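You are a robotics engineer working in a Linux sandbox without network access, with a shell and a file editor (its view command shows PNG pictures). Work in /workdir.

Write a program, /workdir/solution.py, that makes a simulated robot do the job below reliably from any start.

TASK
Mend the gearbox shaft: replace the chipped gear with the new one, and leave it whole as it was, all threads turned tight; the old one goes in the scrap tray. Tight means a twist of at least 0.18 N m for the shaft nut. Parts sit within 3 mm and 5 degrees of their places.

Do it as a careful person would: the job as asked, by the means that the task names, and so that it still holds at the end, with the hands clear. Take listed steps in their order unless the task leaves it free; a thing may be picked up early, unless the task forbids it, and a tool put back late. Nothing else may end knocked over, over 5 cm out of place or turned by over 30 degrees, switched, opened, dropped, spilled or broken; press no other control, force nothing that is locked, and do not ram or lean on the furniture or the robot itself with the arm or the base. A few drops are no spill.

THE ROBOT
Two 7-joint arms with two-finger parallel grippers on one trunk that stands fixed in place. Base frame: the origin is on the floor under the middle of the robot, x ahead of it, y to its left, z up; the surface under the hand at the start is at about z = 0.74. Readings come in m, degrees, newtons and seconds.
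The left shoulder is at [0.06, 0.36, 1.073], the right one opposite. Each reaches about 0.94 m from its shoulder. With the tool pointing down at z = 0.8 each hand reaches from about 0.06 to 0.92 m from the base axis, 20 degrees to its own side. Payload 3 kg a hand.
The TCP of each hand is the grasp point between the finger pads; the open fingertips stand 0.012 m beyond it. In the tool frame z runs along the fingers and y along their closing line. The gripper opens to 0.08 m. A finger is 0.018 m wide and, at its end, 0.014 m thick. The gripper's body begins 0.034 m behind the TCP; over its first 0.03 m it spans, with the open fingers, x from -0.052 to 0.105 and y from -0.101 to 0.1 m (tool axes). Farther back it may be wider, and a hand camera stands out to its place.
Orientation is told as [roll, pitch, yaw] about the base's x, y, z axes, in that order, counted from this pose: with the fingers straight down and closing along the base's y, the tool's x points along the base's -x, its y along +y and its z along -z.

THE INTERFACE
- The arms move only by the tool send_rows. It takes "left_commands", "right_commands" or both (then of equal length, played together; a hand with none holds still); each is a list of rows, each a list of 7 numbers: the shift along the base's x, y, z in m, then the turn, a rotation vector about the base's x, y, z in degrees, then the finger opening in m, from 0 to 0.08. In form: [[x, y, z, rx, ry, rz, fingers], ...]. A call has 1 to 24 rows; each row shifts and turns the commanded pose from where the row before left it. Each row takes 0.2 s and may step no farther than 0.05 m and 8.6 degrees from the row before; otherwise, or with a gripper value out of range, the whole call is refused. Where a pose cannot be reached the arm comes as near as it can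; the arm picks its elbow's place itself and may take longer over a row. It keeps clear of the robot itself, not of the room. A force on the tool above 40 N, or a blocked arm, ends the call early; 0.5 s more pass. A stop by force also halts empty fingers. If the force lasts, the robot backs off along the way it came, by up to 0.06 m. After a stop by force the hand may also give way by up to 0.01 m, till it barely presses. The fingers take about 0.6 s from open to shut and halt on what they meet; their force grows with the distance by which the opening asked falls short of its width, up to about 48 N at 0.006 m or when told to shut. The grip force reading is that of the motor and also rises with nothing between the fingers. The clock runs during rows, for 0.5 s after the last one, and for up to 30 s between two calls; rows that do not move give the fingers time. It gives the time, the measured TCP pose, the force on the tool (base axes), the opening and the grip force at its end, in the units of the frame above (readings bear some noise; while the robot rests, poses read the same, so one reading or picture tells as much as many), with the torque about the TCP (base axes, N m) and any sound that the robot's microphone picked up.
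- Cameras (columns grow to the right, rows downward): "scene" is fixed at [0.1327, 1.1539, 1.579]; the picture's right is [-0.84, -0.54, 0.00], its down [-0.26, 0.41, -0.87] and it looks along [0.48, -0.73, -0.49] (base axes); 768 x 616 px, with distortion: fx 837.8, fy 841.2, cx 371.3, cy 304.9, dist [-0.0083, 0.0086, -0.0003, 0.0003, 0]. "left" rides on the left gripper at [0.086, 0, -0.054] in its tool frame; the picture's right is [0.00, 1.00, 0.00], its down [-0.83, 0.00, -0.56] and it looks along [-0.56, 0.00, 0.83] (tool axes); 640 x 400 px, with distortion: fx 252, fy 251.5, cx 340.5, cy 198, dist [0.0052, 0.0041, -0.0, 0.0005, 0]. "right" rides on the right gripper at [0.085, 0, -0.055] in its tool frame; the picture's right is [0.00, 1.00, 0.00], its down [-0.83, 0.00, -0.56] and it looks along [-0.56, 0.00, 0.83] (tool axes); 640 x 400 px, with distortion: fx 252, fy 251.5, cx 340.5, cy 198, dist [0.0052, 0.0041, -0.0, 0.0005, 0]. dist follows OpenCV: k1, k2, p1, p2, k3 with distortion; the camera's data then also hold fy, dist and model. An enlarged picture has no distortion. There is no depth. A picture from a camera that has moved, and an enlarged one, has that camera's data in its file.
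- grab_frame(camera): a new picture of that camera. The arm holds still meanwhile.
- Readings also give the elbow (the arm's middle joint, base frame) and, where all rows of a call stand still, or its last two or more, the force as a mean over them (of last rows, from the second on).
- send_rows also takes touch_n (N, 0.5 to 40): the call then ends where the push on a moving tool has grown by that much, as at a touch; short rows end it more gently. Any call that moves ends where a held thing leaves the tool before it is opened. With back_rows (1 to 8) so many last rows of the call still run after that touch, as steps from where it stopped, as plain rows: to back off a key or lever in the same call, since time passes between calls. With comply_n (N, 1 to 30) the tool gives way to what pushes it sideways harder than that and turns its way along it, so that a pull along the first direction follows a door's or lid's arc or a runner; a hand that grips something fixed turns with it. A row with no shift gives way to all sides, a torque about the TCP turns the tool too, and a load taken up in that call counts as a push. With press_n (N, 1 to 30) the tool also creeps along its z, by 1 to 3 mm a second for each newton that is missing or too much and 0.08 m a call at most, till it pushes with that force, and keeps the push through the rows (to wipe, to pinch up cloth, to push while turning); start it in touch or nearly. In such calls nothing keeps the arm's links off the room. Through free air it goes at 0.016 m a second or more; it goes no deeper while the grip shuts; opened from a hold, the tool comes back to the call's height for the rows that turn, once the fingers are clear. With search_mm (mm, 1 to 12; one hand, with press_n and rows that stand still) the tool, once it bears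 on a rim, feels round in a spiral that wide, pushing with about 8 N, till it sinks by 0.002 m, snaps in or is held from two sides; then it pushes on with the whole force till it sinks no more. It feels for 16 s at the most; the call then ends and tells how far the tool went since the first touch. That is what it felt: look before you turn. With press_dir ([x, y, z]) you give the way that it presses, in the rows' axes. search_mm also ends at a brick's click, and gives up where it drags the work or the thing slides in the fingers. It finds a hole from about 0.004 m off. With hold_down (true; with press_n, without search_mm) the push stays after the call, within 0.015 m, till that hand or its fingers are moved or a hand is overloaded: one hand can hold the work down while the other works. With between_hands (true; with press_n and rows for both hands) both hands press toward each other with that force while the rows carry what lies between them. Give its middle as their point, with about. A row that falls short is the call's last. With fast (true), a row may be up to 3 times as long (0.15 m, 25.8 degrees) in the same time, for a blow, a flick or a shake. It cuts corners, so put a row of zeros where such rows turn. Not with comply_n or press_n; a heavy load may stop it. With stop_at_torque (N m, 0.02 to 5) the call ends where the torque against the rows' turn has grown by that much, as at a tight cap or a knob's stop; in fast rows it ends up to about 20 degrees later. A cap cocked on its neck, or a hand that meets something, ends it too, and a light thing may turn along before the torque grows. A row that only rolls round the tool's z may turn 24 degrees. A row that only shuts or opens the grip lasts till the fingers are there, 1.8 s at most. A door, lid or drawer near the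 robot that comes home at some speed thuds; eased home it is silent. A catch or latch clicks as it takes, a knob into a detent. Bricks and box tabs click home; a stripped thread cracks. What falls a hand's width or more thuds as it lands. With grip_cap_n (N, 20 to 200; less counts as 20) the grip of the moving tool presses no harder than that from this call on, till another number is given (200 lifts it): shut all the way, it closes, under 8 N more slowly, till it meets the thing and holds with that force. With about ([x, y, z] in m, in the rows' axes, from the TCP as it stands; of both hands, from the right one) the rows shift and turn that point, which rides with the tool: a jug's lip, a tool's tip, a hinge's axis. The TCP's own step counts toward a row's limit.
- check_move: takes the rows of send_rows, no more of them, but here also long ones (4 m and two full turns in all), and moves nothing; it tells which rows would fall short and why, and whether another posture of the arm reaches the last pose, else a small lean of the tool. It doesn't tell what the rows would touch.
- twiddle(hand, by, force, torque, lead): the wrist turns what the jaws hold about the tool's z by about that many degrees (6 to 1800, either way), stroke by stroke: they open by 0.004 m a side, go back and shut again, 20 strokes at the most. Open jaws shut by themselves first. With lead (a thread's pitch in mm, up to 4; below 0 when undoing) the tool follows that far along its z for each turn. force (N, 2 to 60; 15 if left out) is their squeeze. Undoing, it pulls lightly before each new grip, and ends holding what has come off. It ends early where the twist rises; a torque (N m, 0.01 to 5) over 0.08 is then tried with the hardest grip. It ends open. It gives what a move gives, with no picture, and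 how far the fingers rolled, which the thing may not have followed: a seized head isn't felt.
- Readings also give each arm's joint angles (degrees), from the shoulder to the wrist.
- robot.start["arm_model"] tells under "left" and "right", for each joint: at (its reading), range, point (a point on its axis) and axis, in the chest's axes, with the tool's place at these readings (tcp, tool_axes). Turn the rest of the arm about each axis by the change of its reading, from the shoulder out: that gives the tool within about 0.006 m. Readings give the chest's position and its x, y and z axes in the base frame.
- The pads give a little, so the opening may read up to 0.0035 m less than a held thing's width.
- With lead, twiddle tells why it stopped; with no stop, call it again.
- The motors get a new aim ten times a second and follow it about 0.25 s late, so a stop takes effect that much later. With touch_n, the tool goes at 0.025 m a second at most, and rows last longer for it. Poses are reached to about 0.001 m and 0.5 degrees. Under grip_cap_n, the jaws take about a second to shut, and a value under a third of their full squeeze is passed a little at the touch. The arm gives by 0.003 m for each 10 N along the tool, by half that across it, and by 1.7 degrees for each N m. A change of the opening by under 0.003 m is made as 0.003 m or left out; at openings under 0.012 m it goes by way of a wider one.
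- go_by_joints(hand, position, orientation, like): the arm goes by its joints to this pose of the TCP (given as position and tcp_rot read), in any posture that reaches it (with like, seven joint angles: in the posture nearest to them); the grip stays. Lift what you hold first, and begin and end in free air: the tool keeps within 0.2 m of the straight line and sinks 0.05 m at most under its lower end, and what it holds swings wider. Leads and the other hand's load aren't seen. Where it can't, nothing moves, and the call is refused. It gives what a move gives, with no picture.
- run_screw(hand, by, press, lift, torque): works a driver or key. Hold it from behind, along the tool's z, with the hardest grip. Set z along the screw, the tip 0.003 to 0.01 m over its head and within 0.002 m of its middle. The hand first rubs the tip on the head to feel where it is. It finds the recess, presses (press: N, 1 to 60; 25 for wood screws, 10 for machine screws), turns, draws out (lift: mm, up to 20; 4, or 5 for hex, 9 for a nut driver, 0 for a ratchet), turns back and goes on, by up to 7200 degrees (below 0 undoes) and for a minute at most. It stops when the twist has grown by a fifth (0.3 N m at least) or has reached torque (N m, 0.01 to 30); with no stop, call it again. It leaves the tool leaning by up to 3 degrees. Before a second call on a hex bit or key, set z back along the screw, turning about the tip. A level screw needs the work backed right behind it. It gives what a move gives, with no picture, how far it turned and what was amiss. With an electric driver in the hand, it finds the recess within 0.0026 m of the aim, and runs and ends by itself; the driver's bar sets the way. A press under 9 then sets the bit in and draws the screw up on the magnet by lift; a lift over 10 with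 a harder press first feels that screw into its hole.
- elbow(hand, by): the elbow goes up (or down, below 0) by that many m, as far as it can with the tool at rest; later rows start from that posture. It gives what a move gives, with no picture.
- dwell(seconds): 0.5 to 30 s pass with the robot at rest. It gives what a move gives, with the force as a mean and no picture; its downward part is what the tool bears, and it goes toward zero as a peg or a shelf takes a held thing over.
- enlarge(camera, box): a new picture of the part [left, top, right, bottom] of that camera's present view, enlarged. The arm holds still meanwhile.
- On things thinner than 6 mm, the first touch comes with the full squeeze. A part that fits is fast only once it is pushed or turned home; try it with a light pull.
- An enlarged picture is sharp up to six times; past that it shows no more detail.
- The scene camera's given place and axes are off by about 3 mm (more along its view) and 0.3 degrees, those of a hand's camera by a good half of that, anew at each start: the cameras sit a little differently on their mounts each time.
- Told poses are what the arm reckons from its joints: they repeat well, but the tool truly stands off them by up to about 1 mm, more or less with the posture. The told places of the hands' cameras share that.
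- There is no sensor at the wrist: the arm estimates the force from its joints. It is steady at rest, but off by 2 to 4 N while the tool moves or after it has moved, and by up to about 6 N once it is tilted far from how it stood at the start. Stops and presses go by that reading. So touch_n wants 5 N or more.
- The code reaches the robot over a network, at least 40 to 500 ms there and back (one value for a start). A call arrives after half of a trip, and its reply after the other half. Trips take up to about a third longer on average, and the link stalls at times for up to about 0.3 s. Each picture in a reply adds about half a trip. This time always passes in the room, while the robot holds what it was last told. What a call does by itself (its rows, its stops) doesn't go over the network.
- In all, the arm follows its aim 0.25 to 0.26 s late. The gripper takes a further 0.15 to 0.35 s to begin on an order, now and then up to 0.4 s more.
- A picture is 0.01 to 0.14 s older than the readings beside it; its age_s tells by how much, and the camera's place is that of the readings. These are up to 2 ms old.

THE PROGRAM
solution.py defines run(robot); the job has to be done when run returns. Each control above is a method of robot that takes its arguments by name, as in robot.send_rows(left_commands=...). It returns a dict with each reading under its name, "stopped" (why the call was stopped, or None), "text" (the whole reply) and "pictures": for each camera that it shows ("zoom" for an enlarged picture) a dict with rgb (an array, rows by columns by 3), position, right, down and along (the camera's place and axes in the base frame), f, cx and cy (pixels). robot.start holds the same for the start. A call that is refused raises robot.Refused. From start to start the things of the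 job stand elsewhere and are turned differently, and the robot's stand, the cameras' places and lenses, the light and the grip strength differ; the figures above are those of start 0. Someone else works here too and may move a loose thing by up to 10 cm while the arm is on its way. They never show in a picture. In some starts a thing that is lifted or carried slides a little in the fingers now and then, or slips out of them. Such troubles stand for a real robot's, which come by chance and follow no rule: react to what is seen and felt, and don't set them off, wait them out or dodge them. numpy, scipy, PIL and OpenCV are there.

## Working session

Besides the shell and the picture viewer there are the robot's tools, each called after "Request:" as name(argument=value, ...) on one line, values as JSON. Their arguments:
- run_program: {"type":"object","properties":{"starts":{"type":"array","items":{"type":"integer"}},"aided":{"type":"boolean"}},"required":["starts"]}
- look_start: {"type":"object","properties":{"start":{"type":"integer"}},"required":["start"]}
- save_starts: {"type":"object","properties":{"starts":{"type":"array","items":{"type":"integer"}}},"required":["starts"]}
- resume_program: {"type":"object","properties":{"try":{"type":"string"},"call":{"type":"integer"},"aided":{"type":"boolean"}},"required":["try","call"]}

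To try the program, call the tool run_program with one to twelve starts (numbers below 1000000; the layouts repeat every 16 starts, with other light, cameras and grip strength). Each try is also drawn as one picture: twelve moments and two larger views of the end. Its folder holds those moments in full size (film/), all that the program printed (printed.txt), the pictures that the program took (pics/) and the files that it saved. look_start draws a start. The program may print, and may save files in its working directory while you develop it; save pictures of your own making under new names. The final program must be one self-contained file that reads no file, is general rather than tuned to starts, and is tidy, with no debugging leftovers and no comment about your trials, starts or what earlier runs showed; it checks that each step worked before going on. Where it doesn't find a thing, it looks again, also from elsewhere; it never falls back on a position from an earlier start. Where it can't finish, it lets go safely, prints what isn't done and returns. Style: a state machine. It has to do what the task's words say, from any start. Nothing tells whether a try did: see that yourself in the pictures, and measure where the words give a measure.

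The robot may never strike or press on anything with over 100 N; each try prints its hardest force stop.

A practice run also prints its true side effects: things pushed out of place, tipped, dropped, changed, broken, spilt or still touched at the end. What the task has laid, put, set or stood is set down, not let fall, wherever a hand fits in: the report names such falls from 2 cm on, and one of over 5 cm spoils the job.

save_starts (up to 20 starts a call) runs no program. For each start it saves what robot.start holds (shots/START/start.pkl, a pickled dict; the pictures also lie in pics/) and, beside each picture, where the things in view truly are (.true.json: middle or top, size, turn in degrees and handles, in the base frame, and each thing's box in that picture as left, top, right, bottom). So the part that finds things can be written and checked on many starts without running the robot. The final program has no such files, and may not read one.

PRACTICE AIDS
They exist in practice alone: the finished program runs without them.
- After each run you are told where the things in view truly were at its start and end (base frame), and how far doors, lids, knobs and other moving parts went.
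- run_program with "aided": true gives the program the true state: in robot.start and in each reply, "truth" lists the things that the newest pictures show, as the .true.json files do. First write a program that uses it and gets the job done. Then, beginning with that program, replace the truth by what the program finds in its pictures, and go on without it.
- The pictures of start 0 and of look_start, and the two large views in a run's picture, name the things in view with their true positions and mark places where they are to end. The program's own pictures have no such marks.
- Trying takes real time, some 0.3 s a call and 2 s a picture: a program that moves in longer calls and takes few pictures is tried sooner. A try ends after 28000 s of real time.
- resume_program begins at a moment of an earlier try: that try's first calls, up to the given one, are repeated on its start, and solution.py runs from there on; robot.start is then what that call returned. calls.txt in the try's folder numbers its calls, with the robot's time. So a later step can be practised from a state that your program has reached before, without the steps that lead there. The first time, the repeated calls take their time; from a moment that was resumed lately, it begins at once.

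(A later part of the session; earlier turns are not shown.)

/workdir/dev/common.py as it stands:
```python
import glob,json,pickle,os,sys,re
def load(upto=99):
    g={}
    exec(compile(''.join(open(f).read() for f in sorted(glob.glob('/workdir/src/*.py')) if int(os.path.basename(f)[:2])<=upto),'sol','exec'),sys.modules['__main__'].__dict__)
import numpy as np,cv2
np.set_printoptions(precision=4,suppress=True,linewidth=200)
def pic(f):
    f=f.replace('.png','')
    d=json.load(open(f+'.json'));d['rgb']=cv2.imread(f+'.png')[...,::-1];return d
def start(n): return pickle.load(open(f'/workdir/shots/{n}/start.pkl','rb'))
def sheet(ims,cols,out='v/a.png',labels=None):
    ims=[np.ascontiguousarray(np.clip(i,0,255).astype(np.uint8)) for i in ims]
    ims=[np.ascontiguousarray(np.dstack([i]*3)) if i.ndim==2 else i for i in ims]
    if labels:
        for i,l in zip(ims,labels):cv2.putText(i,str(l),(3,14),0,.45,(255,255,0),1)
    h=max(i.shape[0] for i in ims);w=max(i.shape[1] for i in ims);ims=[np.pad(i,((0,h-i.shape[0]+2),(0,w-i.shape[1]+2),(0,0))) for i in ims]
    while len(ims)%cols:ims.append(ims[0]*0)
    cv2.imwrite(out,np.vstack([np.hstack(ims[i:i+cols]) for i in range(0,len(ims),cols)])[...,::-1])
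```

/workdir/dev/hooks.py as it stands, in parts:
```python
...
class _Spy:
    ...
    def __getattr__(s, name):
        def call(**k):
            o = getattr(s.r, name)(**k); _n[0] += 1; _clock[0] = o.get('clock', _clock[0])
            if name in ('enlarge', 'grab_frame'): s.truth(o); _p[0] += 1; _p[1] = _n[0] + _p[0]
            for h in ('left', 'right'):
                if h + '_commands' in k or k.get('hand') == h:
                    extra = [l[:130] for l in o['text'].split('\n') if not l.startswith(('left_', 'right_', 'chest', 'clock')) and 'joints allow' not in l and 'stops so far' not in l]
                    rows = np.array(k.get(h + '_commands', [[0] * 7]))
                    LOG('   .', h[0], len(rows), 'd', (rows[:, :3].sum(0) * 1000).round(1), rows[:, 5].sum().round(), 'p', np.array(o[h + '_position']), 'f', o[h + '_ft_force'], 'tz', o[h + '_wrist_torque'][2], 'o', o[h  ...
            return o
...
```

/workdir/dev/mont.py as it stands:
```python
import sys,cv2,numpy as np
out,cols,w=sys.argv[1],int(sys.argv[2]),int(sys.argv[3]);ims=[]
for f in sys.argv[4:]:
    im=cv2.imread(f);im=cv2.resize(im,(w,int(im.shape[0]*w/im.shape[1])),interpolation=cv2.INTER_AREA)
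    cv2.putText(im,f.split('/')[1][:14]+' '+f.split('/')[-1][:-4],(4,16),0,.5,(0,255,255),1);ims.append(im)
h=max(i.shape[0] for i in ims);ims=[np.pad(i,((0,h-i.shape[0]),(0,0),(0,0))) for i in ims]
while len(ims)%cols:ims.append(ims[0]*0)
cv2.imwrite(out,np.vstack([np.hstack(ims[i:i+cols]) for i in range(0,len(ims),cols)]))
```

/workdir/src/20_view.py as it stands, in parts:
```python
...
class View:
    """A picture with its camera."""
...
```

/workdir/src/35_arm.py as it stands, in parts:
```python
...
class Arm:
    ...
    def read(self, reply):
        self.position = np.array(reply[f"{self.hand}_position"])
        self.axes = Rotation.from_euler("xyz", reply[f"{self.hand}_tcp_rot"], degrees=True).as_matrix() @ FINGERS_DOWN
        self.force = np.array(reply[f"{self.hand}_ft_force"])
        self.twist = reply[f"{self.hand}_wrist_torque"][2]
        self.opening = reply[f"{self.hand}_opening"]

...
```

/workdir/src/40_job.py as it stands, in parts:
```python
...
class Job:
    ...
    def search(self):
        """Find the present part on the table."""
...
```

```bash
cd /workdir; cat > dev/lg.sh <<'E'
#!/bin/bash
# lg.sh RUN : short log ; lg.sh RUN a b : full log of calls a..b
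d=$(ls -d /workdir/runs/$(printf %03d $1)_*)
if [ -z "$2" ]; then grep -vE "^\[[0-9 ]*\]    \. [^!]*$|STATE choose" $d/log.txt | sed -E 's/\] +fit/] fit/; s/ +/ /g; s/ f \[.*!!/ !!/' | cut -c1-190
else awk -v a=$2 -v b=$3 '{n=substr($1,2)+0} n>=a&&n<=b' $d/log.txt | grep -v "STATE choose" | sed -E 's/ +/ /g; s/, / /g' | cut -c1-${4:-220}; fi
E
chmod +x dev/lg.sh; dev/lg.sh 16 | sed -n 7,42p; dev/lg.sh 16 66 82
```

```text
[24 44] fit #34 ball bearing [0.7735 0.1706 0.8848] moved [-0.2 0.7 3.1] yaw -0.0 sup 0.95/0.95 ERR [ 3.5 0.6 -2.2] yaw -90.0 tilt 0
[24 44] shaft [0.7701 0.1702 0.8868] mount [-1.2795 0.7932 -3.6617] left
[24 44] STATE search new gear
[26 46] fit #37 new gear [0.8692 0.1742 0.7692] moved [99.1 4.1 6.9] yaw 0.0 sup 0.15/0.07 ERR [103.2 163.2 7.2] yaw -121.0 tilt 0
[28 48] fit #40 new gear [0.7474 0.2159 0.7508] moved [-112.6 15.9 -11.5] yaw 11.2 sup 0.14/0.14 ERR [-18.6 204.9 -11.2] yaw -121.0 tilt 0
[30 51] fit #43 new gear [0.7502 0.1252 0.7469] moved [ 90.2 -74.8 -15.4] yaw 1.6 sup 0.12/0.07 ERR [-15.8 114.2 -15.1] yaw -121.0 tilt 0
[32 54] fit #46 new gear [0.7659 0.0105 0.7614] moved [-94.1 10.5 -0.9] yaw -0.0 sup 0.68/0.68 ERR [-0.1 -0.5 -0.6] yaw -121.0 tilt 0
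[33 54] fit #48 new gear [0.7653 0.0112 0.7597] moved [-0.7 0.7 -2.6] yaw -0.0 sup 0.86/0.82 ERR [-0.7 0.2 -2.3] yaw -121.0 tilt 0
[33 54] STATE unscrew shaft nut
[35 57] fit #51 shaft nut [0.7706 0.1704 0.9012] moved [0.4 0.2 0.2] yaw 29.9 sup 0.89/0.82 ERR [0.6 0.4 0.2] yaw -90.0 tilt 0
[83 144] STATE park shaft nut
[87 154] fit #104 shaft nut [0.6651 0.28 0.7935] moved [0.2 0.3 0.2] yaw 92.6 sup 0.79/0.70 ERR [ 0.1 1. -0.5] yaw 33.0 tilt 0
[91 161] STATE pull_off ball bearing
[93 163] fit #111 ball bearing [0.7704 0.17 0.8863] moved [ 0.3 -0.2 -0.7] yaw -0.0 sup 1.00/1.00 ERR [ 0.4 0. -0.7] yaw -90.0 tilt 0
[97 172] STATE park ball bearing
[100 176] fit #119 ball bearing [0.7709 0.3252 0.7914] moved [ 0.9 0.5 -3.9] yaw 0.0 sup 1.00/1.00 ERR [-0.1 0.2 -0.6] yaw -67.0 tilt 1
[104 183] STATE pull_off synchro hub
[106 185] fit #126 synchro hub [0.7707 0.1701 0.8746] moved [ 0.6 -0.1 -0.4] yaw -0.0 sup 1.00/1.00 ERR [ 0.7 0.1 -0.4] yaw -88.0 tilt 0
[110 194] STATE park synchro hub
[113 199] fit #134 synchro hub [0.7104 0.4152 0.7972] moved [ 0.1 0.5 -1. ] yaw 0.0 sup 0.81/0.64 ERR [ 0.4 1.2 -0.8] yaw -68.0 tilt 0
[117 206] STATE pull_off small gear
[119 208] fit #141 small gear [0.7705 0.1703 0.8591] moved [ 0.4 0.1 -0.9] yaw 0.0 sup 0.93/0.86 ERR [ 0.5 0.3 -0.9] yaw -90.0 tilt 0
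[123 219] STATE park small gear
[126 224] fit #149 small gear [0.7695 0.505 0.801 ] moved [-1.4 0.8 -3.9] yaw -0.0 sup 0.90/0.80 ERR [0.5 1. 0. ] yaw -60.0 tilt 0
[130 231] STATE pull_off spacer
[132 234] fit #156 spacer [0.7704 0.1704 0.8381] moved [0.3 0.2 0.1] yaw 0.0 sup 0.61/0.39 ERR [0.4 0.4 0.1] yaw -90.0 tilt 0
[136 246] STATE park spacer
[139 251] fit #164 spacer [0.6798 0.5644 0.7941] moved [-0.3 0.2 -2.2] yaw 0.3 sup 0.84/0.84 ERR [-0.2 0.4 -0.9] yaw -57.0 tilt 0
[143 258] STATE pull_off chipped gear
[145 261] fit #171 chipped gear [0.7731 0.1707 0.827 ] moved [3. 0.5 3.3] yaw 3.2 sup 0.10/0.09 ERR [3.1 0.7 3. ] yaw -90.0 tilt 0
[145 261] SETBACK the chipped gear is not seen on the shaft
[145 261] STATE recover chipped gear
[149 265] fit #176 chipped gear [0.7666 0.17 0.9057] moved [-3.5 -0.1 82. ] yaw 4.8 sup 0.17/0.11 ERR [-3.4 0. 81.7] yaw -90.0 tilt 0
[149 265] STATE search chipped gear
[151 267] fit #179 chipped gear [0.7919 0.1278 0.7612] moved [ 21.8 -42.4 -1.1] yaw 1.6 sup 0.07/0.05 ERR [ 21.9 -42.2 -62.8] yaw -90.0 tilt 0
[153 269] fit #182 chipped gear [0.7338 0.1226 0.7533] moved [-126.2 -77.4 -9. ] yaw 4.8 sup 0.10/0.02 ERR [-36.2 -47.4 -70.7] yaw -90.0 tilt 0
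[66 114] . l 11 d [0. 0. 1.] 240.0 p [0.7701 0.1701 0.9088] f [2.2 -0.8 -1.3] tz 0.08 o 0.0294 48.2 q [ 38 48 -33 78 27 62 62]
[67 115] . l 1 d [0. 0. 3.9] 0.0 p [0.7701 0.1701 0.9088] f [3.7 -0.6 -9.8] tz 0.14 o 0.0294 47.8 q [ 38 48 -33 78 27 62 62]
[68 116] . l 1 d [ 0. 0. -3.9] 0.0 p [0.7701 0.1701 0.9089] f [2.0 -0.1 -1.5] tz 0.14 o 0.0462 0.1 q [ 38 48 -33 78 27 62 62]
[69 119] . l 11 d [0. 0. 0.] -240.0 p [0.771 0.1703 0.9093] f [2.8 -1.0 -0.8] tz 0.0 o 0.0462 0.0 q [ 9 44 8 78 -6 59 -163]
[70 121] . l 1 d [0. 0. 0.] 0.0 p [0.7703 0.1703 0.909 ] f [1.6 1.2 -2.0] tz 0.0 o 0.0294 47.9 q [ 9 44 8 78 -6 59 -162]
[71 123] . l 11 d [0. 0. 1.] 240.0 p [0.7704 0.1702 0.91 ] f [0.7 0.8 -0.4] tz -0.03 o 0.0294 48.4 q [ 39 49 -34 77 28 63 61]
[72 124] . l 1 d [0. 0. 4.1] 0.0 p [0.7704 0.1702 0.91 ] f [3.3 -0.3 -9.8] tz 0.03 o 0.0294 47.6 q [ 39 49 -34 77 28 63 61]
[73 125] . l 1 d [ 0. 0. -4.1] 0.0 p [0.7705 0.1702 0.9102] f [1.1 -0.8 -0.8] tz 0.0 o 0.0465 0.1 q [ 39 49 -34 77 28 63 61]
[74 128] . l 11 d [0. 0. 0.] -240.0 p [0.7707 0.1705 0.91 ] f [2.1 0.1 -0.1] tz 0.08 o 0.0465 0.0 q [ 10 44 7 78 -6 59 -163]
[75 130] . l 1 d [0. 0. 0.] 0.0 p [0.7702 0.1702 0.9098] f [-0.3 -2.0 -1.5] tz 0.06 o 0.0294 48.3 q [ 10 44 7 78 -6 59 -162]
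[76 133] . l 11 d [0. 0. 1.] 240.0 p [0.7703 0.1704 0.9108] f [0.7 -1.4 -0.6] tz -0.14 o 0.0294 48.4 q [ 39 48 -34 78 28 62 61]
[77 133] . l 1 d [0. 0. 3.9] 0.0 p [0.7703 0.1704 0.9108] f [2.8 -1.7 -9.9] tz -0.11 o 0.0294 47.9 q [ 39 48 -34 78 28 62 61]
[78 135] . l 1 d [ 0. 0. -3.9] 0.0 p [0.7704 0.1704 0.9111] f [0.0 0.0 -1.9] tz -0.06 o 0.0462 0.1 q [ 39 48 -34 77 28 62 61]
[79 138] . l 11 d [0. 0. 0.] -240.0 p [0.7702 0.1707 0.9109] f [0.8 -0.4 -0.5] tz 0.11 o 0.0462 0.1 q [ 10 43 6 78 -5 59 -162]
[80 139] . l 1 d [0. 0. 0.] 0.0 p [0.7705 0.1703 0.9108] f [2.0 -0.1 -0.5] tz 0.07 o 0.0294 47.1 q [ 10 43 6 78 -6 59 -162]
[81 142] . l 11 d [0. 0. 1.] 240.0 p [0.7699 0.17 0.9121] f [2.0 0.4 -1.1] tz 0.04 o 0.0294 47.9 q [ 38 48 -33 78 28 62 62]
[82 143] . l 1 d [0. 0. 4.2] 0.0 p [0.7701 0.1702 0.916 ] f [1.8 -0.7 -1.5] tz -0.01 o 0.0294 47.9 q [ 38 48 -33 77 27 62 62]
```

```bash
cd /workdir; python dev/mont.py v/b.png 3 500 runs/016_start0/pics/{171,156,164}_zoom.png
```

```text
[ WARN:0@0.009] global loadsave.cpp:275 findDecoder imread_('runs/016_start0/pics/171_zoom.png'): can't open/read file: check file path/integrity
Traceback (most recent call last):
  File "/workdir/dev/mont.py", line 4, in <module>
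    im=cv2.imread(f);im=cv2.resize(im,(w,int(im.shape[0]*w/im.shape[1])),interpolation=cv2.INTER_AREA)
                                             ^^^^^^^^
AttributeError: 'NoneType' object has no attribute 'shape'
```

View /workdir/v/b.png

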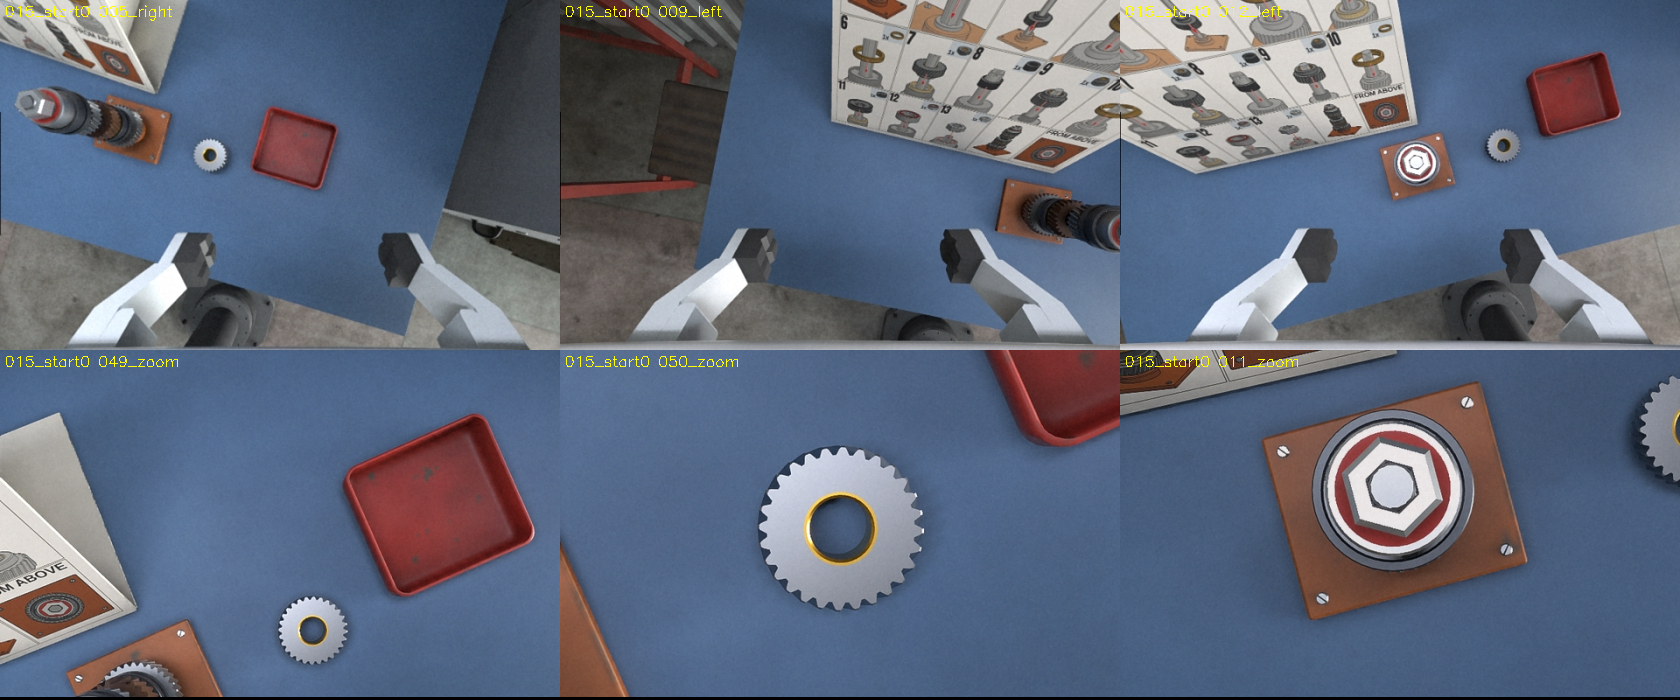

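```bash
cd /workdir; sed -i 's/_p\[1\] = _n\[0\] + _p\[0\]/_p[1] = _p[0]/' dev/hooks.py; cat >> dev/common.py <<'E'
def picfile(r,k):
    fs=sorted((f for f in glob.glob(f'/workdir/runs/{r:03d}_*/pics/*.png') if not os.path.basename(f).startswith('000')),key=lambda f:int(os.path.basename(f).split('_')[0]))
    return fs[k-1]
def mount(r):
    m=re.search(r'mount \[(.*?)\]',open(glob.glob(f'/workdir/runs/{r:03d}_*/log.txt')[0]).read());return np.array(m.group(1).split(),float)/1000
CAM=np.array([[0,1,0],[-.8267,0,-.5626],[-.5626,0,.8267]])
def RV(r,k,m=None):
    v=sys.modules['__main__'].View(pic(picfile(r,k)));v.eye=v.eye+v.axes@CAM@(mount(m or r));return v
E
cat > dev/pv.py <<'E'
# pv.py cols width RUN:k,k,k ...
import sys;sys.path.insert(0,'/workdir/dev')
from common import *
if os.path.exists('/workdir/v/b.png'):os.remove('/workdir/v/b.png')
cols,w=int(sys.argv[1]),int(sys.argv[2]);ims=[];L=[]
for a in sys.argv[3:]:
    r,ks=a.split(':')
    for k in ks.split(','):
        f=sorted(glob.glob(f'/workdir/runs/{int(r):03d}_*/film/*'))[int(k[1:])] if k[0]=='f' else picfile(int(r),int(k))
        im=cv2.imread(f)[...,::-1];ims.append(cv2.resize(im,(w,im.shape[0]*w//im.shape[1]),interpolation=cv2.INTER_AREA));L.append(r+':'+k)
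sheet(ims,cols,'/workdir/v/b.png',L)
E
python dev/pv.py 3 420 16:26,24,25
```

```text
(no output)
```

View /workdir/v/b.png

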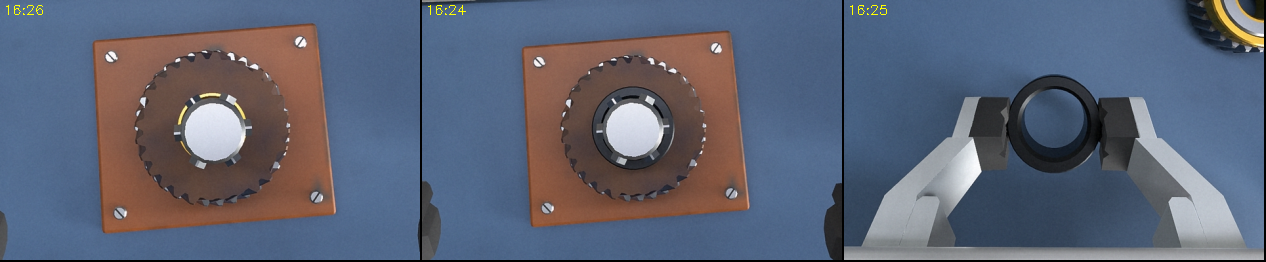

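```bash
cd /workdir && wc -l src/*.py dev/*.py && cat src/00* src/10_base.py src/15_parts.py src/20_view.py 2>/dev/null
```

```text
   53 src/10_base.py
   59 src/15_parts.py
   41 src/20_view.py
   92 src/22_fit.py
   72 src/24_table.py
   96 src/30_kin.py
  125 src/35_arm.py
  548 src/40_job.py
   26 dev/common.py
   24 dev/e1.py
   26 dev/e2.py
   40 dev/e3.py
   45 dev/e4.py
   20 dev/e5.py
   15 dev/ed.py
   46 dev/hooks.py
   38 dev/kin.py
   54 dev/lib.py
   60 dev/model.py
    8 dev/mont.py
   11 dev/pv.py
 1499 total
"""Replace the chipped gear on the gearbox shaft.

The nut and the parts above the chipped gear are taken off and set down on the table, the chipped
gear goes into the scrap tray, and the stack is built up again on the new gear. Job is the state
machine; the classes before it see (View, Table), plan (Kinematics) and move (Arm).
Lengths are in metres, angles in degrees, places in the base frame.
"""
from dataclasses import dataclass

import cv2
import numpy as np
from scipy import ndimage, optimize
from scipy.spatial.transform import Rotation

TABLE = 0.74
UP = np.array([0.0, 0.0, 1.0])
FINGERS_DOWN = np.diag([-1.0, 1.0, -1.0])


# ---------------------------------------------------------------------------------- geometry

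def norm(v):
    return np.linalg.norm(v, axis=-1)


def wrap(angle, period=360.0):
    return (angle + period / 2) % period - period / 2


def turn(axis, angle):
    """Rotation matrix (or a stack of them) about a unit axis."""
    return Rotation.from_rotvec(np.multiply.outer(np.radians(angle), axis)).as_matrix()


def heading(azimuth):
    """Level unit vector (or a stack of them)."""
    a = np.radians(azimuth)
    return np.stack([np.cos(a), np.sin(a), np.zeros_like(a)], -1)


def bearing_of(v):
    return np.degrees(np.arctan2(v[..., 1], v[..., 0]))


def at_height(p, z):
    return np.array([p[0], p[1], z])


def attitude(azimuth, tilt):
    """Tool axes: the fingers lean from straight down toward the azimuth, the camera on top."""
    return turn(UP, azimuth) @ turn([0, 1, 0], -np.asarray(tilt)) @ turn(UP, 180) @ FINGERS_DOWN


# ------------------------------------------------------------------------------------- parts

RED, BRASS, BLUE, LIGHT = range(4)


@dataclass(frozen=True)
class Rim:
    """An edge that a part shows from above: outward across it a tone rises (1), falls (-1) or may do either."""
    radius: float
    tone: int
    sign: int
    below: float = 0.0      # under the part's top
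    wall: float = 0.0       # depth of a wall of like tone under it: outer above 0, inner below 0
    hexagon: bool = False
    teeth: float = 0.0      # depth of the 28 teeth of a gear
    vague: bool = False     # its size changes with the light, so it tells the middle only


@dataclass(eq=False)
class Part:
    name: str
    width: float            # between the jaws
    height: float
    seat: float             # of its top over the table when it is on the shaft
    tips: float             # of the fingertips over its foot when it is gripped
    rims: tuple
    place: str = "shaft"    # or "hand", "table", "tray", "unknown"
    top: np.ndarray = None
    yaw: float = 0.0

    @property
    def gape(self):
        return min(0.08, self.width + 0.02)

    def grip_offset(self, azimuth, tilt):
        """From the middle of the part's top to the TCP."""
        lean = np.radians(tilt)
        rise = self.tips - self.height + 0.012 * np.cos(lean) + 0.009 * np.sin(lean)
        return np.multiply.outer(rise, UP) - 0.006 * np.sin(lean)[..., None] * heading(azimuth)


def make_parts():
    """The parts in the order in which they come off, and the new gear."""
    bush = Rim(0.0131, BRASS, -1, vague=True)
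    return [
        Part("shaft nut", 0.030, 0.013, 0.161, 0.0027,
             (Rim(0.0132, LIGHT, 0, hexagon=True), Rim(0.015, LIGHT, 0, 0.0012, hexagon=True),
              Rim(0.00805, LIGHT, 0, hexagon=True))),
        Part("ball bearing", 0.047, 0.015, 0.147, 0.003, (Rim(0.02025, RED, -1), Rim(0.0152, RED, 1))),
        Part("synchro hub", 0.059, 0.018, 0.135, 0.003,
             (Rim(0.0257, LIGHT, -1, 0.001, -0.002), Rim(0.0126, LIGHT, 1, 0.003))),
        Part("small gear", 0.053, 0.0222, 0.120, 0.002, (bush, Rim(0.02465, BRASS, -1, 0.0005, 0.007))),
        Part("spacer", 0.032, 0.014, 0.098, 0.002,
             (Rim(0.016, LIGHT, 1, 0.0005, 0.013), Rim(0.0116, LIGHT, -1, 0.001, -0.012))),
        Part("chipped gear", 0.060, 0.0223, 0.0837, 0.0066, (bush, Rim(0.0298, BLUE, 1, teeth=0.00277))),
        Part("new gear", 0.060, 0.0223, 0.0837, 0.0066, (bush, Rim(0.02972, LIGHT, 0, teeth=0.00277)), "unknown"),
    ]


# ------------------------------------------------------------------------------------ seeing

class View:
    """A picture with its camera."""

    def __init__(self, picture, shift=0.0):
        self.rgb = picture["rgb"].astype(np.float32)
        self.size = np.array(self.rgb.shape[1::-1])
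        self.eye = np.array(picture["position"]) + shift
        self.axes = np.array([picture["right"], picture["down"], picture["along"]]).T
        self.focus = np.array([picture["f"], picture.get("fy", picture["f"])])
        self.middle = np.array([picture["cx"], picture["cy"]])
        self.bend = picture.get("dist", (0.0, 0.0))[:2]

    def project(self, points):
        local = (points - self.eye) @ self.axes
        flat = local[..., :2] / np.maximum(local[..., 2:], 1e-3)
        r2 = np.minimum((flat ** 2).sum(-1, keepdims=True), 4.0)
        return self.middle + self.focus * flat * (1 + self.bend[0] * r2 + self.bend[1] * r2 ** 2)

    def onto(self, point, z):
        """Where the line of sight through the point has that height."""
        return self.eye + (point - self.eye) * (z - self.eye[2]) / (point[..., 2:] - self.eye[2])

    def sample(self, points):
        """Colours at a grid of points, and which of the points are in the picture."""
        pixels = self.project(points).astype(np.float32)
        seen = ((pixels >= 1) & (pixels <= self.size - 2)).all(-1)
        return cv2.remap(self.rgb, pixels, None, cv2.INTER_LINEAR, borderMode=cv2.BORDER_REPLICATE), seen


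def grid(low, high, step, z):
    """Points of a level plane; x runs along the first index, y along the second."""
    x, y = np.meshgrid(np.arange(low[0], high[0], step), np.arange(low[1], high[1], step), indexing="ij")
    return np.stack([x, y, np.full_like(x, z)], -1)


def chroma(rgb):
    return (rgb + 3) / (rgb.sum(-1, keepdims=True) + 9)
```

```bash
cd /workdir && cat src/22_fit.py src/24_table.py
```

```text
def tones(rgb):
    """How red, brassy, blue and light each pixel is."""
    r, g, b = np.moveaxis(chroma(rgb), -1, 0)
    return np.stack([r - g, g - b, b - r, 0.25 * np.log(rgb.mean(-1) + 10)], -1)


@dataclass
class Sighting:
    """Where the middle of a part's top was seen, its turn, and the share of its rims that showed."""
    top: np.ndarray
    yaw: float = 0.0
    support: float = 0.0
    weakest: float = 0.0    # the same share for the rim that showed least


def outline(rims, top, yaw, eye):
    """Points round each rim as seen from the eye, and their outward normals."""
    angles = np.arange(56) * 360 / 56
    points, normals = [], []
    for rim in rims:
        skew = wrap(angles, 60) * rim.hexagon
        radius = rim.radius / np.cos(np.radians(skew)) - rim.teeth * (np.arange(56) % 2)
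        normal = heading(yaw + angles - skew)
        point = top - rim.below * UP + heading(yaw + angles) * radius[:, None]
        wall_shows = rim.wall * ((eye - point) * normal).sum(-1) > 0
        points.append(point - abs(rim.wall) * wall_shows[:, None] * UP)
        normals.append(normal)
    return np.array(points), np.array(normals)


def match_outline(view, rims, top, span, yaws, avoid):
    """The best place for the rims within a span of the given top, at its height."""
    step = 0.0005
    inner, outer = int(span / step), int(0.05 / step)
    half = (inner + outer) * step
    plane = grid(top - half, top + half + step / 2, step, top[2])
    centres = plane[outer:-outer, outer:-outer]
    rgb, seen = view.sample(plane)
    plan = cv2.GaussianBlur(tones(rgb), (0, 0), 1.2)
    slope = np.stack(np.gradient(plan, axis=(0, 1)), -1) * seen[..., None, None]
    slope /= norm(slope)[..., None] + 0.008
    best = Sighting(top, support=-1.0)
    for yaw in yaws:
        points, normals = outline(rims, top, yaw, view.eye)
        cells = np.clip(np.rint((view.onto(points, top[2]) - top)[..., :2] / step).astype(int) + outer, 0, 2 * outer)
        score = np.zeros((2 * inner + 1, 2 * inner + 1))
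        for rim, rim_cells, rim_normals in zip(rims, cells[:, ::2], normals[:, ::2]):
            for (i, j), normal in zip(rim_cells, rim_normals):
                rise = slope[i:i + 2 * inner + 1, j:j + 2 * inner + 1, rim.tone] @ normal[:2]
                score += rise * rim.sign if rim.sign else abs(rise)
        for place in avoid:
            score[norm((centres - place)[..., :2]) < 0.025] = 0
        if score.max() > best.support:
            best = Sighting(centres.reshape(-1, 3)[score.argmax()], yaw, score.max())
    return best


def edge_marks(view, rims, points, normals, reach):
    """The sharpest fitting edge within reach of each point, and whether it is a distinct one."""
    offsets = np.arange(-reach - 0.0004, reach + 0.00041, 0.00005)
    marks, distinct = [], []
    for rim, point, normal in zip(rims, points, normals):
        rgb, seen = view.sample(point[:, None] + offsets[:, None] * normal[:, None])
        rise = ndimage.gaussian_filter1d(tones(rgb)[..., rim.tone], 3, axis=1, order=1)[:, 8:-8]
        rise = rise * rim.sign if rim.sign else abs(rise)
        marks.append(point + offsets[8 + rise.argmax(1), None] * normal)
        distinct.append((rise.max(1) > 0.003) & seen.all(1))
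    return np.array(marks), np.array(distinct)


def fit_outline(view, rims, top, span=0.01, heights=(0.0,), yaw=None, avoid=()):
    """Find a level part near the given top and fit its rims to the edges in the picture."""
    def misses(state, marks, distinct, before):
        points, normals = outline(rims, state[:3], state[3], view.eye)
        gaps = ((view.onto(marks, points[..., 2:]) - points) * normals).sum(-1) - state[4] * vague
        return np.r_[1000 * (gaps * distinct).ravel(), 0.03 * (state - before) / scales]

    yaws = np.arange(0, 60, 7.5) if rims[-1].hexagon else np.arange(0, 12, 1.6) if rims[-1].teeth else [0.0]
    matches = [match_outline(view, rims, top + h * UP, span, yaws if yaw is None else [yaw], avoid) for h in heights]
    found = max(matches, key=lambda s: s.support)
    vague, scales = np.array([[rim.vague] for rim in rims]), np.array([0.001, 0.001, 0.001, 1, 0.0002])
    state = np.r_[found.top, found.yaw, 0.0]
    for reach in (0.0012, 0.0008, 0.0006):
        points, normals = outline(rims, state[:3], state[3], view.eye)
        marks, distinct = edge_marks(view, rims, points + normals * state[4] * vague[..., None], normals, reach)
        result = optimize.least_squares(misses, state, args=(marks, distinct, state), loss="cauchy",
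                                        f_scale=250 * reach, x_scale=scales)
        state = result.x
    shown = (distinct & (abs(result.fun[:-5]).reshape(distinct.shape) < 0.3)).mean(1)
    return Sighting(state[:3], state[3], shown.mean(), shown.min())


def hub_yaw(view, top):
    """The turn of the hub, from its three dark keys."""
    angles = np.arange(0, 360, 0.5)
    rgb, _ = view.sample(top - 0.003 * UP + heading(angles)[:, None] * np.linspace(0.0218, 0.0235, 5)[:, None])
    light = tones(rgb)[..., LIGHT].mean(1)
    dip = ndimage.uniform_filter1d(light, 60, mode="wrap") - ndimage.uniform_filter1d(light, 29, mode="wrap")
    return angles[dip.reshape(3, -1).sum(0).argmax()]


def plan_tones(view, points):
    """Tones at the points, with the camera's colour cast taken out by the table's blue."""
    rgb, seen = view.sample(points)
    blue = tones(rgb)[..., BLUE]
    if seen.sum() > 100 and np.percentile(blue[seen], 90) > 0.06:
        bare = seen & (blue > 0.75 * np.percentile(blue[seen], 90))
        rgb = rgb * np.float32([95, 126, 157] / np.median(rgb[bare], axis=0))
    return tones(rgb) * seen[..., None], seen


def find_tray(view, near):
    """The corners of the red tray's rim, if the picture shows it."""
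    points = grid(near - 0.4, near + 0.4, 0.002, TABLE + 0.03)
    plan, _ = plan_tones(view, points)
    red = ndimage.binary_closing((plan[..., RED] > 0.1) & (plan[..., BRASS] < 0.2 * plan[..., RED]), iterations=2)
    labels, count = ndimage.label(red)
    for label in 1 + np.argsort(-ndimage.sum(red, labels, np.arange(1, count + 1)))[:3]:
        box = cv2.minAreaRect(np.float32(points[labels == label][:, :2]))
        if 0.1 < min(box[1]) and max(box[1]) < 0.17 and (labels == label).sum() > 1500:
            return np.c_[cv2.boxPoints(box), np.full(4, TABLE + 0.03)]
    return None


class Table:
    """A plan of the table top, from several pictures."""
    STEP = 0.005

    def __init__(self, views):
        self.points = grid((0.4, -0.9), (1.1, 0.9), self.STEP, TABLE)
        plans, seen = (np.array(column) for column in zip(*(plan_tones(view, self.points) for view in views)))
        blue = (plans[..., BLUE] > 0.1) & (plans[..., LIGHT] > 1.03)
        labels, _ = ndimage.label(ndimage.binary_opening(blue.sum(0) >= 2, iterations=2))
        self.bare = labels == np.bincount(labels[labels > 0], minlength=2)[1:].argmax() + 1
        orange = (plans[..., RED] > 0.08) & (plans[..., BRASS] > 0.25 * plans[..., RED])
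        self.orange = orange.sum(0) / np.maximum(seen.sum(0), 1)

    def plates(self):
        """The likeliest places of the shaft's orange foot plate."""
        near, wide = (ndimage.uniform_filter(self.bare * 1.0, n) * n * n for n in (27, 39))
        score = ndimage.uniform_filter(self.orange, 23) * (wide - near)
        for _ in range(3):
            best = self.points.reshape(-1, 3)[score.argmax()]
            score[norm(self.points - best) < 0.08] = 0
            yield best

    def clear(self, centre, radius):
        """Take a thing off the plan that is known by itself; the table's edge stays where it is."""
        hull = cv2.fillConvexPoly(np.zeros(self.bare.shape), cv2.convexHull(np.argwhere(self.bare.T)), 1)
        self.bare |= (norm((self.points - centre)[..., :2]) < radius) & (hull > 0)

    def margin(self, places):
        """How far the bare table extends round each of the places."""
        extent = ndimage.distance_transform_edt(self.bare) * self.STEP
        return ndimage.map_coordinates(extent, (np.atleast_2d(places) - self.points[0, 0])[:, :2].T / self.STEP, order=1)

    def posts(self):
        """What else stands on the table, such as the leaflet, taken to rise steeply from its outline."""
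        hidden = ~self.bare & np.maximum.accumulate(self.bare, axis=0)
        depth = ndimage.distance_transform_edt(hidden)[::3, ::3] * self.STEP
        edge = (depth > 0.006) & (depth < 0.13)
        return [(x, y, 0.008, TABLE + 2.2 * d) for (x, y, _), d in zip(self.points[::3, ::3][edge], depth[edge])]
```

```bash
cd /workdir && cat src/30_kin.py src/35_arm.py
```

```text
# ---------------------------------------------------------------------------------- planning

class Kinematics:
    """One arm's joints and the room that its links take, for many poses at once."""

    def __init__(self, start, hand):
        model, chest = start["arm_model"][hand], np.array(start["chest position"])
        self.side = 1 if hand == "left" else -1
        self.zero = np.array(model["at"])
        self.low, self.high = np.array(model["range"]).T + [[3], [-3]]
        self.low[3] = 38    # the elbow stays a little bent
        self.points = np.array(model["point"]) + chest
        self.axes = np.array(model["axis"]) / norm(np.array(model["axis"]))[:, None]
        self.tcp, self.tool = np.array(model["tcp"]) + chest, np.array(model["tool_axes"]).T
        self.shoulder = self.points[0]
        self.links, self.centres, self.radii = (np.array(column) for column in zip(*self.hull()))

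    def hull(self):
        """Balls that cover forearm, wrist and gripper body: link, centre, radius."""
        wrist, along = self.points[5], self.tool[:, 2]
        inward = -self.side * self.axes[5]
        back = self.axes[4] * np.sign(self.axes[4] @ (self.points[3] - wrist))
        last = self.tcp - 0.207 * along
        balls = [(3, self.points[3], 0.1), (5, wrist, 0.055), (5, (wrist + last) / 2, 0.055),
                 (5, last + 0.012 * along, 0.052), (5, last - 0.035 * along, 0.052)]
        balls += [(4, wrist + a * inward + b * back, r) for a, b, r in (
            (0.05, 0, 0.056), (0.08, 0, 0.053), (0.085, 0.05, 0.04), (0.08, 0.1, 0.036),
            (0.06, 0.15, 0.04), (0.02, 0.2, 0.06), (0, 0.26, 0.06))]
        body = [((0, 0, -0.125), 0.046), ((0, 0, -0.155), 0.046), ((0, 0.07, -0.125), 0.024),
                ((0, -0.07, -0.125), 0.024), ((0.093, 0, -0.064), 0.021), ((0.06, 0, -0.078), 0.012),
                ((-0.039, 0, -0.066), 0.019), ((-0.039, 0, -0.085), 0.019)]
        body += [((0, y, -0.053), 0.0195) for y in np.linspace(-0.085, 0.085, 9)]
        body += [((0, y, -0.08), 0.025) for y in np.linspace(-0.08, 0.08, 7)]
        return balls + [(6, self.tcp + self.tool @ centre, r) for centre, r in body]

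    def bearing(self, position):
        return bearing_of(position - self.shoulder)

    def reach(self, position):
        return norm((position - self.shoulder)[..., :2])

    def frames(self, joints):
        """How each link is turned and shifted from where the model has it."""
        turns, shifts = [np.tile(np.eye(3), (len(joints), 1, 1))], [np.zeros((len(joints), 3))]
        for point, axis, angle in zip(self.points, self.axes, (joints - self.zero).T):
            step = turn(axis, angle)
            shifts.append(shifts[-1] + np.einsum("nij,nj->ni", turns[-1], point - step @ point))
            turns.append(turns[-1] @ step)
        return np.stack(turns[1:], 1), np.stack(shifts[1:], 1)

    def solve(self, positions, attitudes, joints):
        """Postures near the given ones for these poses, and which poses are reached."""
        for _ in range(25):
            turns, shifts = self.frames(joints)
            tcp = turns[:, 6] @ self.tcp + shifts[:, 6]
            twist = Rotation.from_matrix(attitudes @ (turns[:, 6] @ self.tool).transpose(0, 2, 1)).as_rotvec()
            error = np.c_[positions - tcp, 0.2 * twist]
            axes = np.einsum("nkij,kj->nki", turns, self.axes)
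            levers = tcp[:, None] - np.einsum("nkij,kj->nki", turns, self.points) - shifts
            jacobian = np.concatenate([np.cross(axes, levers), 0.2 * axes], 2)
            for _ in range(2):
                damped = jacobian.transpose(0, 2, 1) @ jacobian + 1e-4 * np.eye(6)
                step = np.degrees(jacobian @ np.linalg.solve(damped, error[..., None]))[..., 0]
                at_end = (joints <= self.low) & (step < 0) | (joints >= self.high) & (step > 0)
                jacobian = jacobian * ~at_end[..., None]
            step *= 15 / np.maximum(abs(step).max(1, keepdims=True), 15)
            joints = np.clip(joints + step, self.low, self.high)
        return joints, norm(error) < 0.0005

    def room(self, positions, azimuths, tilts, opening, posts):
        """For each pose, the least gap to the posts (x, y, radius, top); -1 where it is out of reach."""
        attitudes, bearings = attitude(azimuths, tilts), self.bearing(positions)
        seeds = np.tile([0.0, 60, 0, 80, 0, 20, 0], (len(positions), 1))
        seeds[:, 0], seeds[:, 6] = -self.side * bearings, self.side * (azimuths - bearings) - 180
        fingers = np.array([(0, side * (opening / 2 + out), z, r) for side in (1, -1) for out, z, r in (
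            (0.006, 0.003, 0.01), (0.01, -0.012, 0.012), (0.014, -0.026, 0.014))])
        gap = self.gap(positions[:, None] + fingers[:, :3] @ attitudes.transpose(0, 2, 1), fingers[:, 3], posts)
        joints, reached = self.solve(positions, attitudes, seeds)
        # The arm eases its last joint away from its end by swinging the elbow, so allow for both.
        eased = joints + np.clip(-152 - joints[:, 6:], 0, 25) * [0.2, 0, -0.5, 0, -0.9, 0, 1]
        for posture in joints, self.solve(positions, attitudes, eased)[0]:
            turns, shifts = self.frames(posture)
            balls = np.einsum("nkij,kj->nki", turns[:, self.links], self.centres) + shifts[:, self.links]
            gap = np.minimum(gap, self.gap(balls, self.radii, posts))
            gap = np.minimum(gap, (balls[..., 2] - self.radii - TABLE)[:, self.links < 6].min(1))
        return np.where(reached, gap, -1.0)

    @staticmethod
    def gap(balls, radii, posts):
        least = np.full(len(balls), 1.0)
        for x, y, radius, top in posts:
            aside = np.maximum(np.hypot(balls[..., 0] - x, balls[..., 1] - y) - radius, 0)
            least = np.minimum(least, (np.hypot(aside, np.maximum(balls[..., 2] - top, 0)) - radii).min(1))
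        return least


# ------------------------------------------------------------------------------------ moving

class Setback(Exception):
    """A step did not work."""


class Arm:
    """One arm with its camera. Its aim is a position, an azimuth and a tilt; see attitude()."""
    CRUISE = TABLE + 0.2    # what the hand holds passes over the shaft

    def __init__(self, robot, hand):
        self.robot, self.hand = robot, hand
        self.model = Kinematics(robot.start, hand)
        self.side = self.model.side
        self.read(robot.start)
        self.aim, self.aim_axes = self.position, self.axes
        self.azimuth, self.tilt, self.jaws = 180.0 * self.side, 0.0, 0.08
        self.lens = View(robot.start["pictures"][hand])
        self.mount = self.axes.T @ (self.lens.eye - self.position), self.axes.T @ self.lens.axes
        self.mount_error = np.zeros(3)

    def read(self, reply):
        self.position = np.array(reply[f"{self.hand}_position"])
        self.axes = Rotation.from_euler("xyz", reply[f"{self.hand}_tcp_rot"], degrees=True).as_matrix() @ FINGERS_DOWN
        self.force = np.array(reply[f"{self.hand}_ft_force"])
        self.twist = reply[f"{self.hand}_wrist_torque"][2]
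        self.opening = reply[f"{self.hand}_opening"]

    def follow(self, path, **options):
        """Play waypoints (position, azimuth, tilt, jaws), one a row. False if the robot stopped short."""
        for first in range(0, len(path), 24):
            rows, leg = [], path[first:first + 24]
            for position, azimuth, tilt, jaws in leg:
                axes = attitude(azimuth, tilt)
                rotation = Rotation.from_matrix(axes @ self.aim_axes.T).as_rotvec(degrees=True)
                rows.append([float(v) for v in (*(position - self.aim), *rotation, jaws)])
                self.aim, self.aim_axes = position, axes
            reply = self.robot.send_rows(**{f"{self.hand}_commands": rows}, **options)
            self.read(reply)
            _, self.azimuth, self.tilt, self.jaws = leg[-1]
            if reply["stopped"] or "out of reach" in reply["text"]:
                self.take_stand(leg, plumb=reply["stopped"] and not np.any(np.array(rows)[:, :2]))
                return False
        return True

    def take_stand(self, leg, plumb):
        """After a stop the next row starts from where the tool has got to."""
        if plumb and norm((self.position - self.aim)[:2]) < 0.002:
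            self.aim = at_height(self.aim, self.position[2])
        else:
            self.aim = self.position
        if np.abs(self.axes - self.aim_axes).max() > 0.02:
            _, passed, self.tilt, _ = min(leg, key=lambda w: np.abs(attitude(w[1], w[2]) - self.axes).sum())
            self.azimuth = passed + wrap(bearing_of(self.axes[:, 0]) - passed)
            self.aim_axes = self.axes

    def move(self, position=None, azimuth=None, tilt=None, jaws=None, step=0.035, **options):
        """Go there in an arc about the shoulder."""
        def polar(p):
            return np.array([self.model.bearing(p), self.model.reach(p), p[2]])

        goal = [now if new is None else new for now, new in zip(
            (self.aim, self.azimuth, self.tilt, self.jaws), (position, azimuth, tilt, jaws))]
        start, end = np.r_[polar(self.aim), self.azimuth, self.tilt], np.r_[polar(goal[0]), goal[1:3]]
        count = int(max(norm(goal[0] - self.aim) / step, norm((end - start)[3:]) / 7)) + 1
        path = [(at_height(self.model.shoulder + reach * heading(bearing), z), azimuth, tilt, goal[3])
                for bearing, reach, z, azimuth, tilt in np.linspace(start, end, count + 1)[1:]]
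        if not np.any((goal[0] - self.aim)[:2]):
            path = [(at_height(self.aim, p[2]), *rest) for p, *rest in path]
        return self.follow(path, **options)

    def to_height(self, z, **options):
        return self.move(at_height(self.aim, z), **options)

    def travel(self, position, azimuth, tilt, jaws=None):
        """Rise clear of everything and go to the position, or to cruising height above it."""
        if self.aim[2] < self.CRUISE - 0.015 and not self.to_height(self.CRUISE):
            raise Setback("the hand could not rise")
        if not self.move(at_height(position, max(position[2], self.CRUISE)), azimuth, tilt, jaws):
            raise Setback("the arm did not get there")

    def feel_down(self, z, force=8, step=0.003):
        """Sink to the height or until something holds the tool up; returns how far above it that is."""
        stop = None
        while not self.to_height(z, step=step, touch_n=force):
            if self.position[2] < z + 0.006 or stop is not None and stop - self.position[2] < 0.001:
                break
            stop = self.position[2]
        return self.position[2] - z

    def set_jaws(self, jaws, **options):
        """Open or shut the fingers, after taking off any push up or down."""
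        easy = at_height(self.aim, self.position[2]) if abs(self.position[2] - self.aim[2]) > 0.001 else self.aim
        path = [] if easy is self.aim else [(easy, self.azimuth, self.tilt, self.jaws)]
        return self.follow(path + [(easy, self.azimuth, self.tilt, jaws)], **options)

    def roll(self, angle, rise, jaws):
        """Waypoints that set the jaws and then turn the upright tool about itself."""
        shares = np.linspace(0, 1, int(abs(angle) / 22) + 2)
        return [(self.aim + share * rise * UP, self.azimuth + share * angle, 0.0, jaws) for share in shares]

    def rest(self):
        place = at_height(self.model.shoulder + 0.46 * heading(15.0 * self.side), TABLE + 0.36)
        if norm(self.aim - place) > 0.01:
            self.travel(place, 45.0 * self.side, 0.0)

    def overlook(self, point):
        """Bring the camera high above a point of the table, looking straight down."""
        bearing, reach = self.model.bearing(point), np.clip(self.model.reach(point) - 0.04, 0.5, 0.78)
        self.travel(at_height(self.model.shoulder + reach * heading(bearing), TABLE + 0.32), bearing, 34.0)

    def frame(self):
        return View(self.robot.grab_frame(camera=self.hand)["pictures"][self.hand], self.axes @ self.mount_error)

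    def look(self, centre, radius):
        """An enlarged picture of a level circle."""
        self.lens.eye = self.position + self.axes @ (self.mount[0] + self.mount_error)
        self.lens.axes = self.axes @ self.mount[1]
        pixels = self.lens.project(centre + radius * heading(np.arange(0, 360, 15.0)))
        low = np.clip(pixels.min(0), 0, self.lens.size - 60)
        high = np.clip(pixels.max(0), low + 50, self.lens.size)
        reply = self.robot.enlarge(camera=self.hand, box=[int(v) for v in (*low, *high)])
        return View(reply["pictures"]["zoom"], self.axes @ self.mount_error)
```

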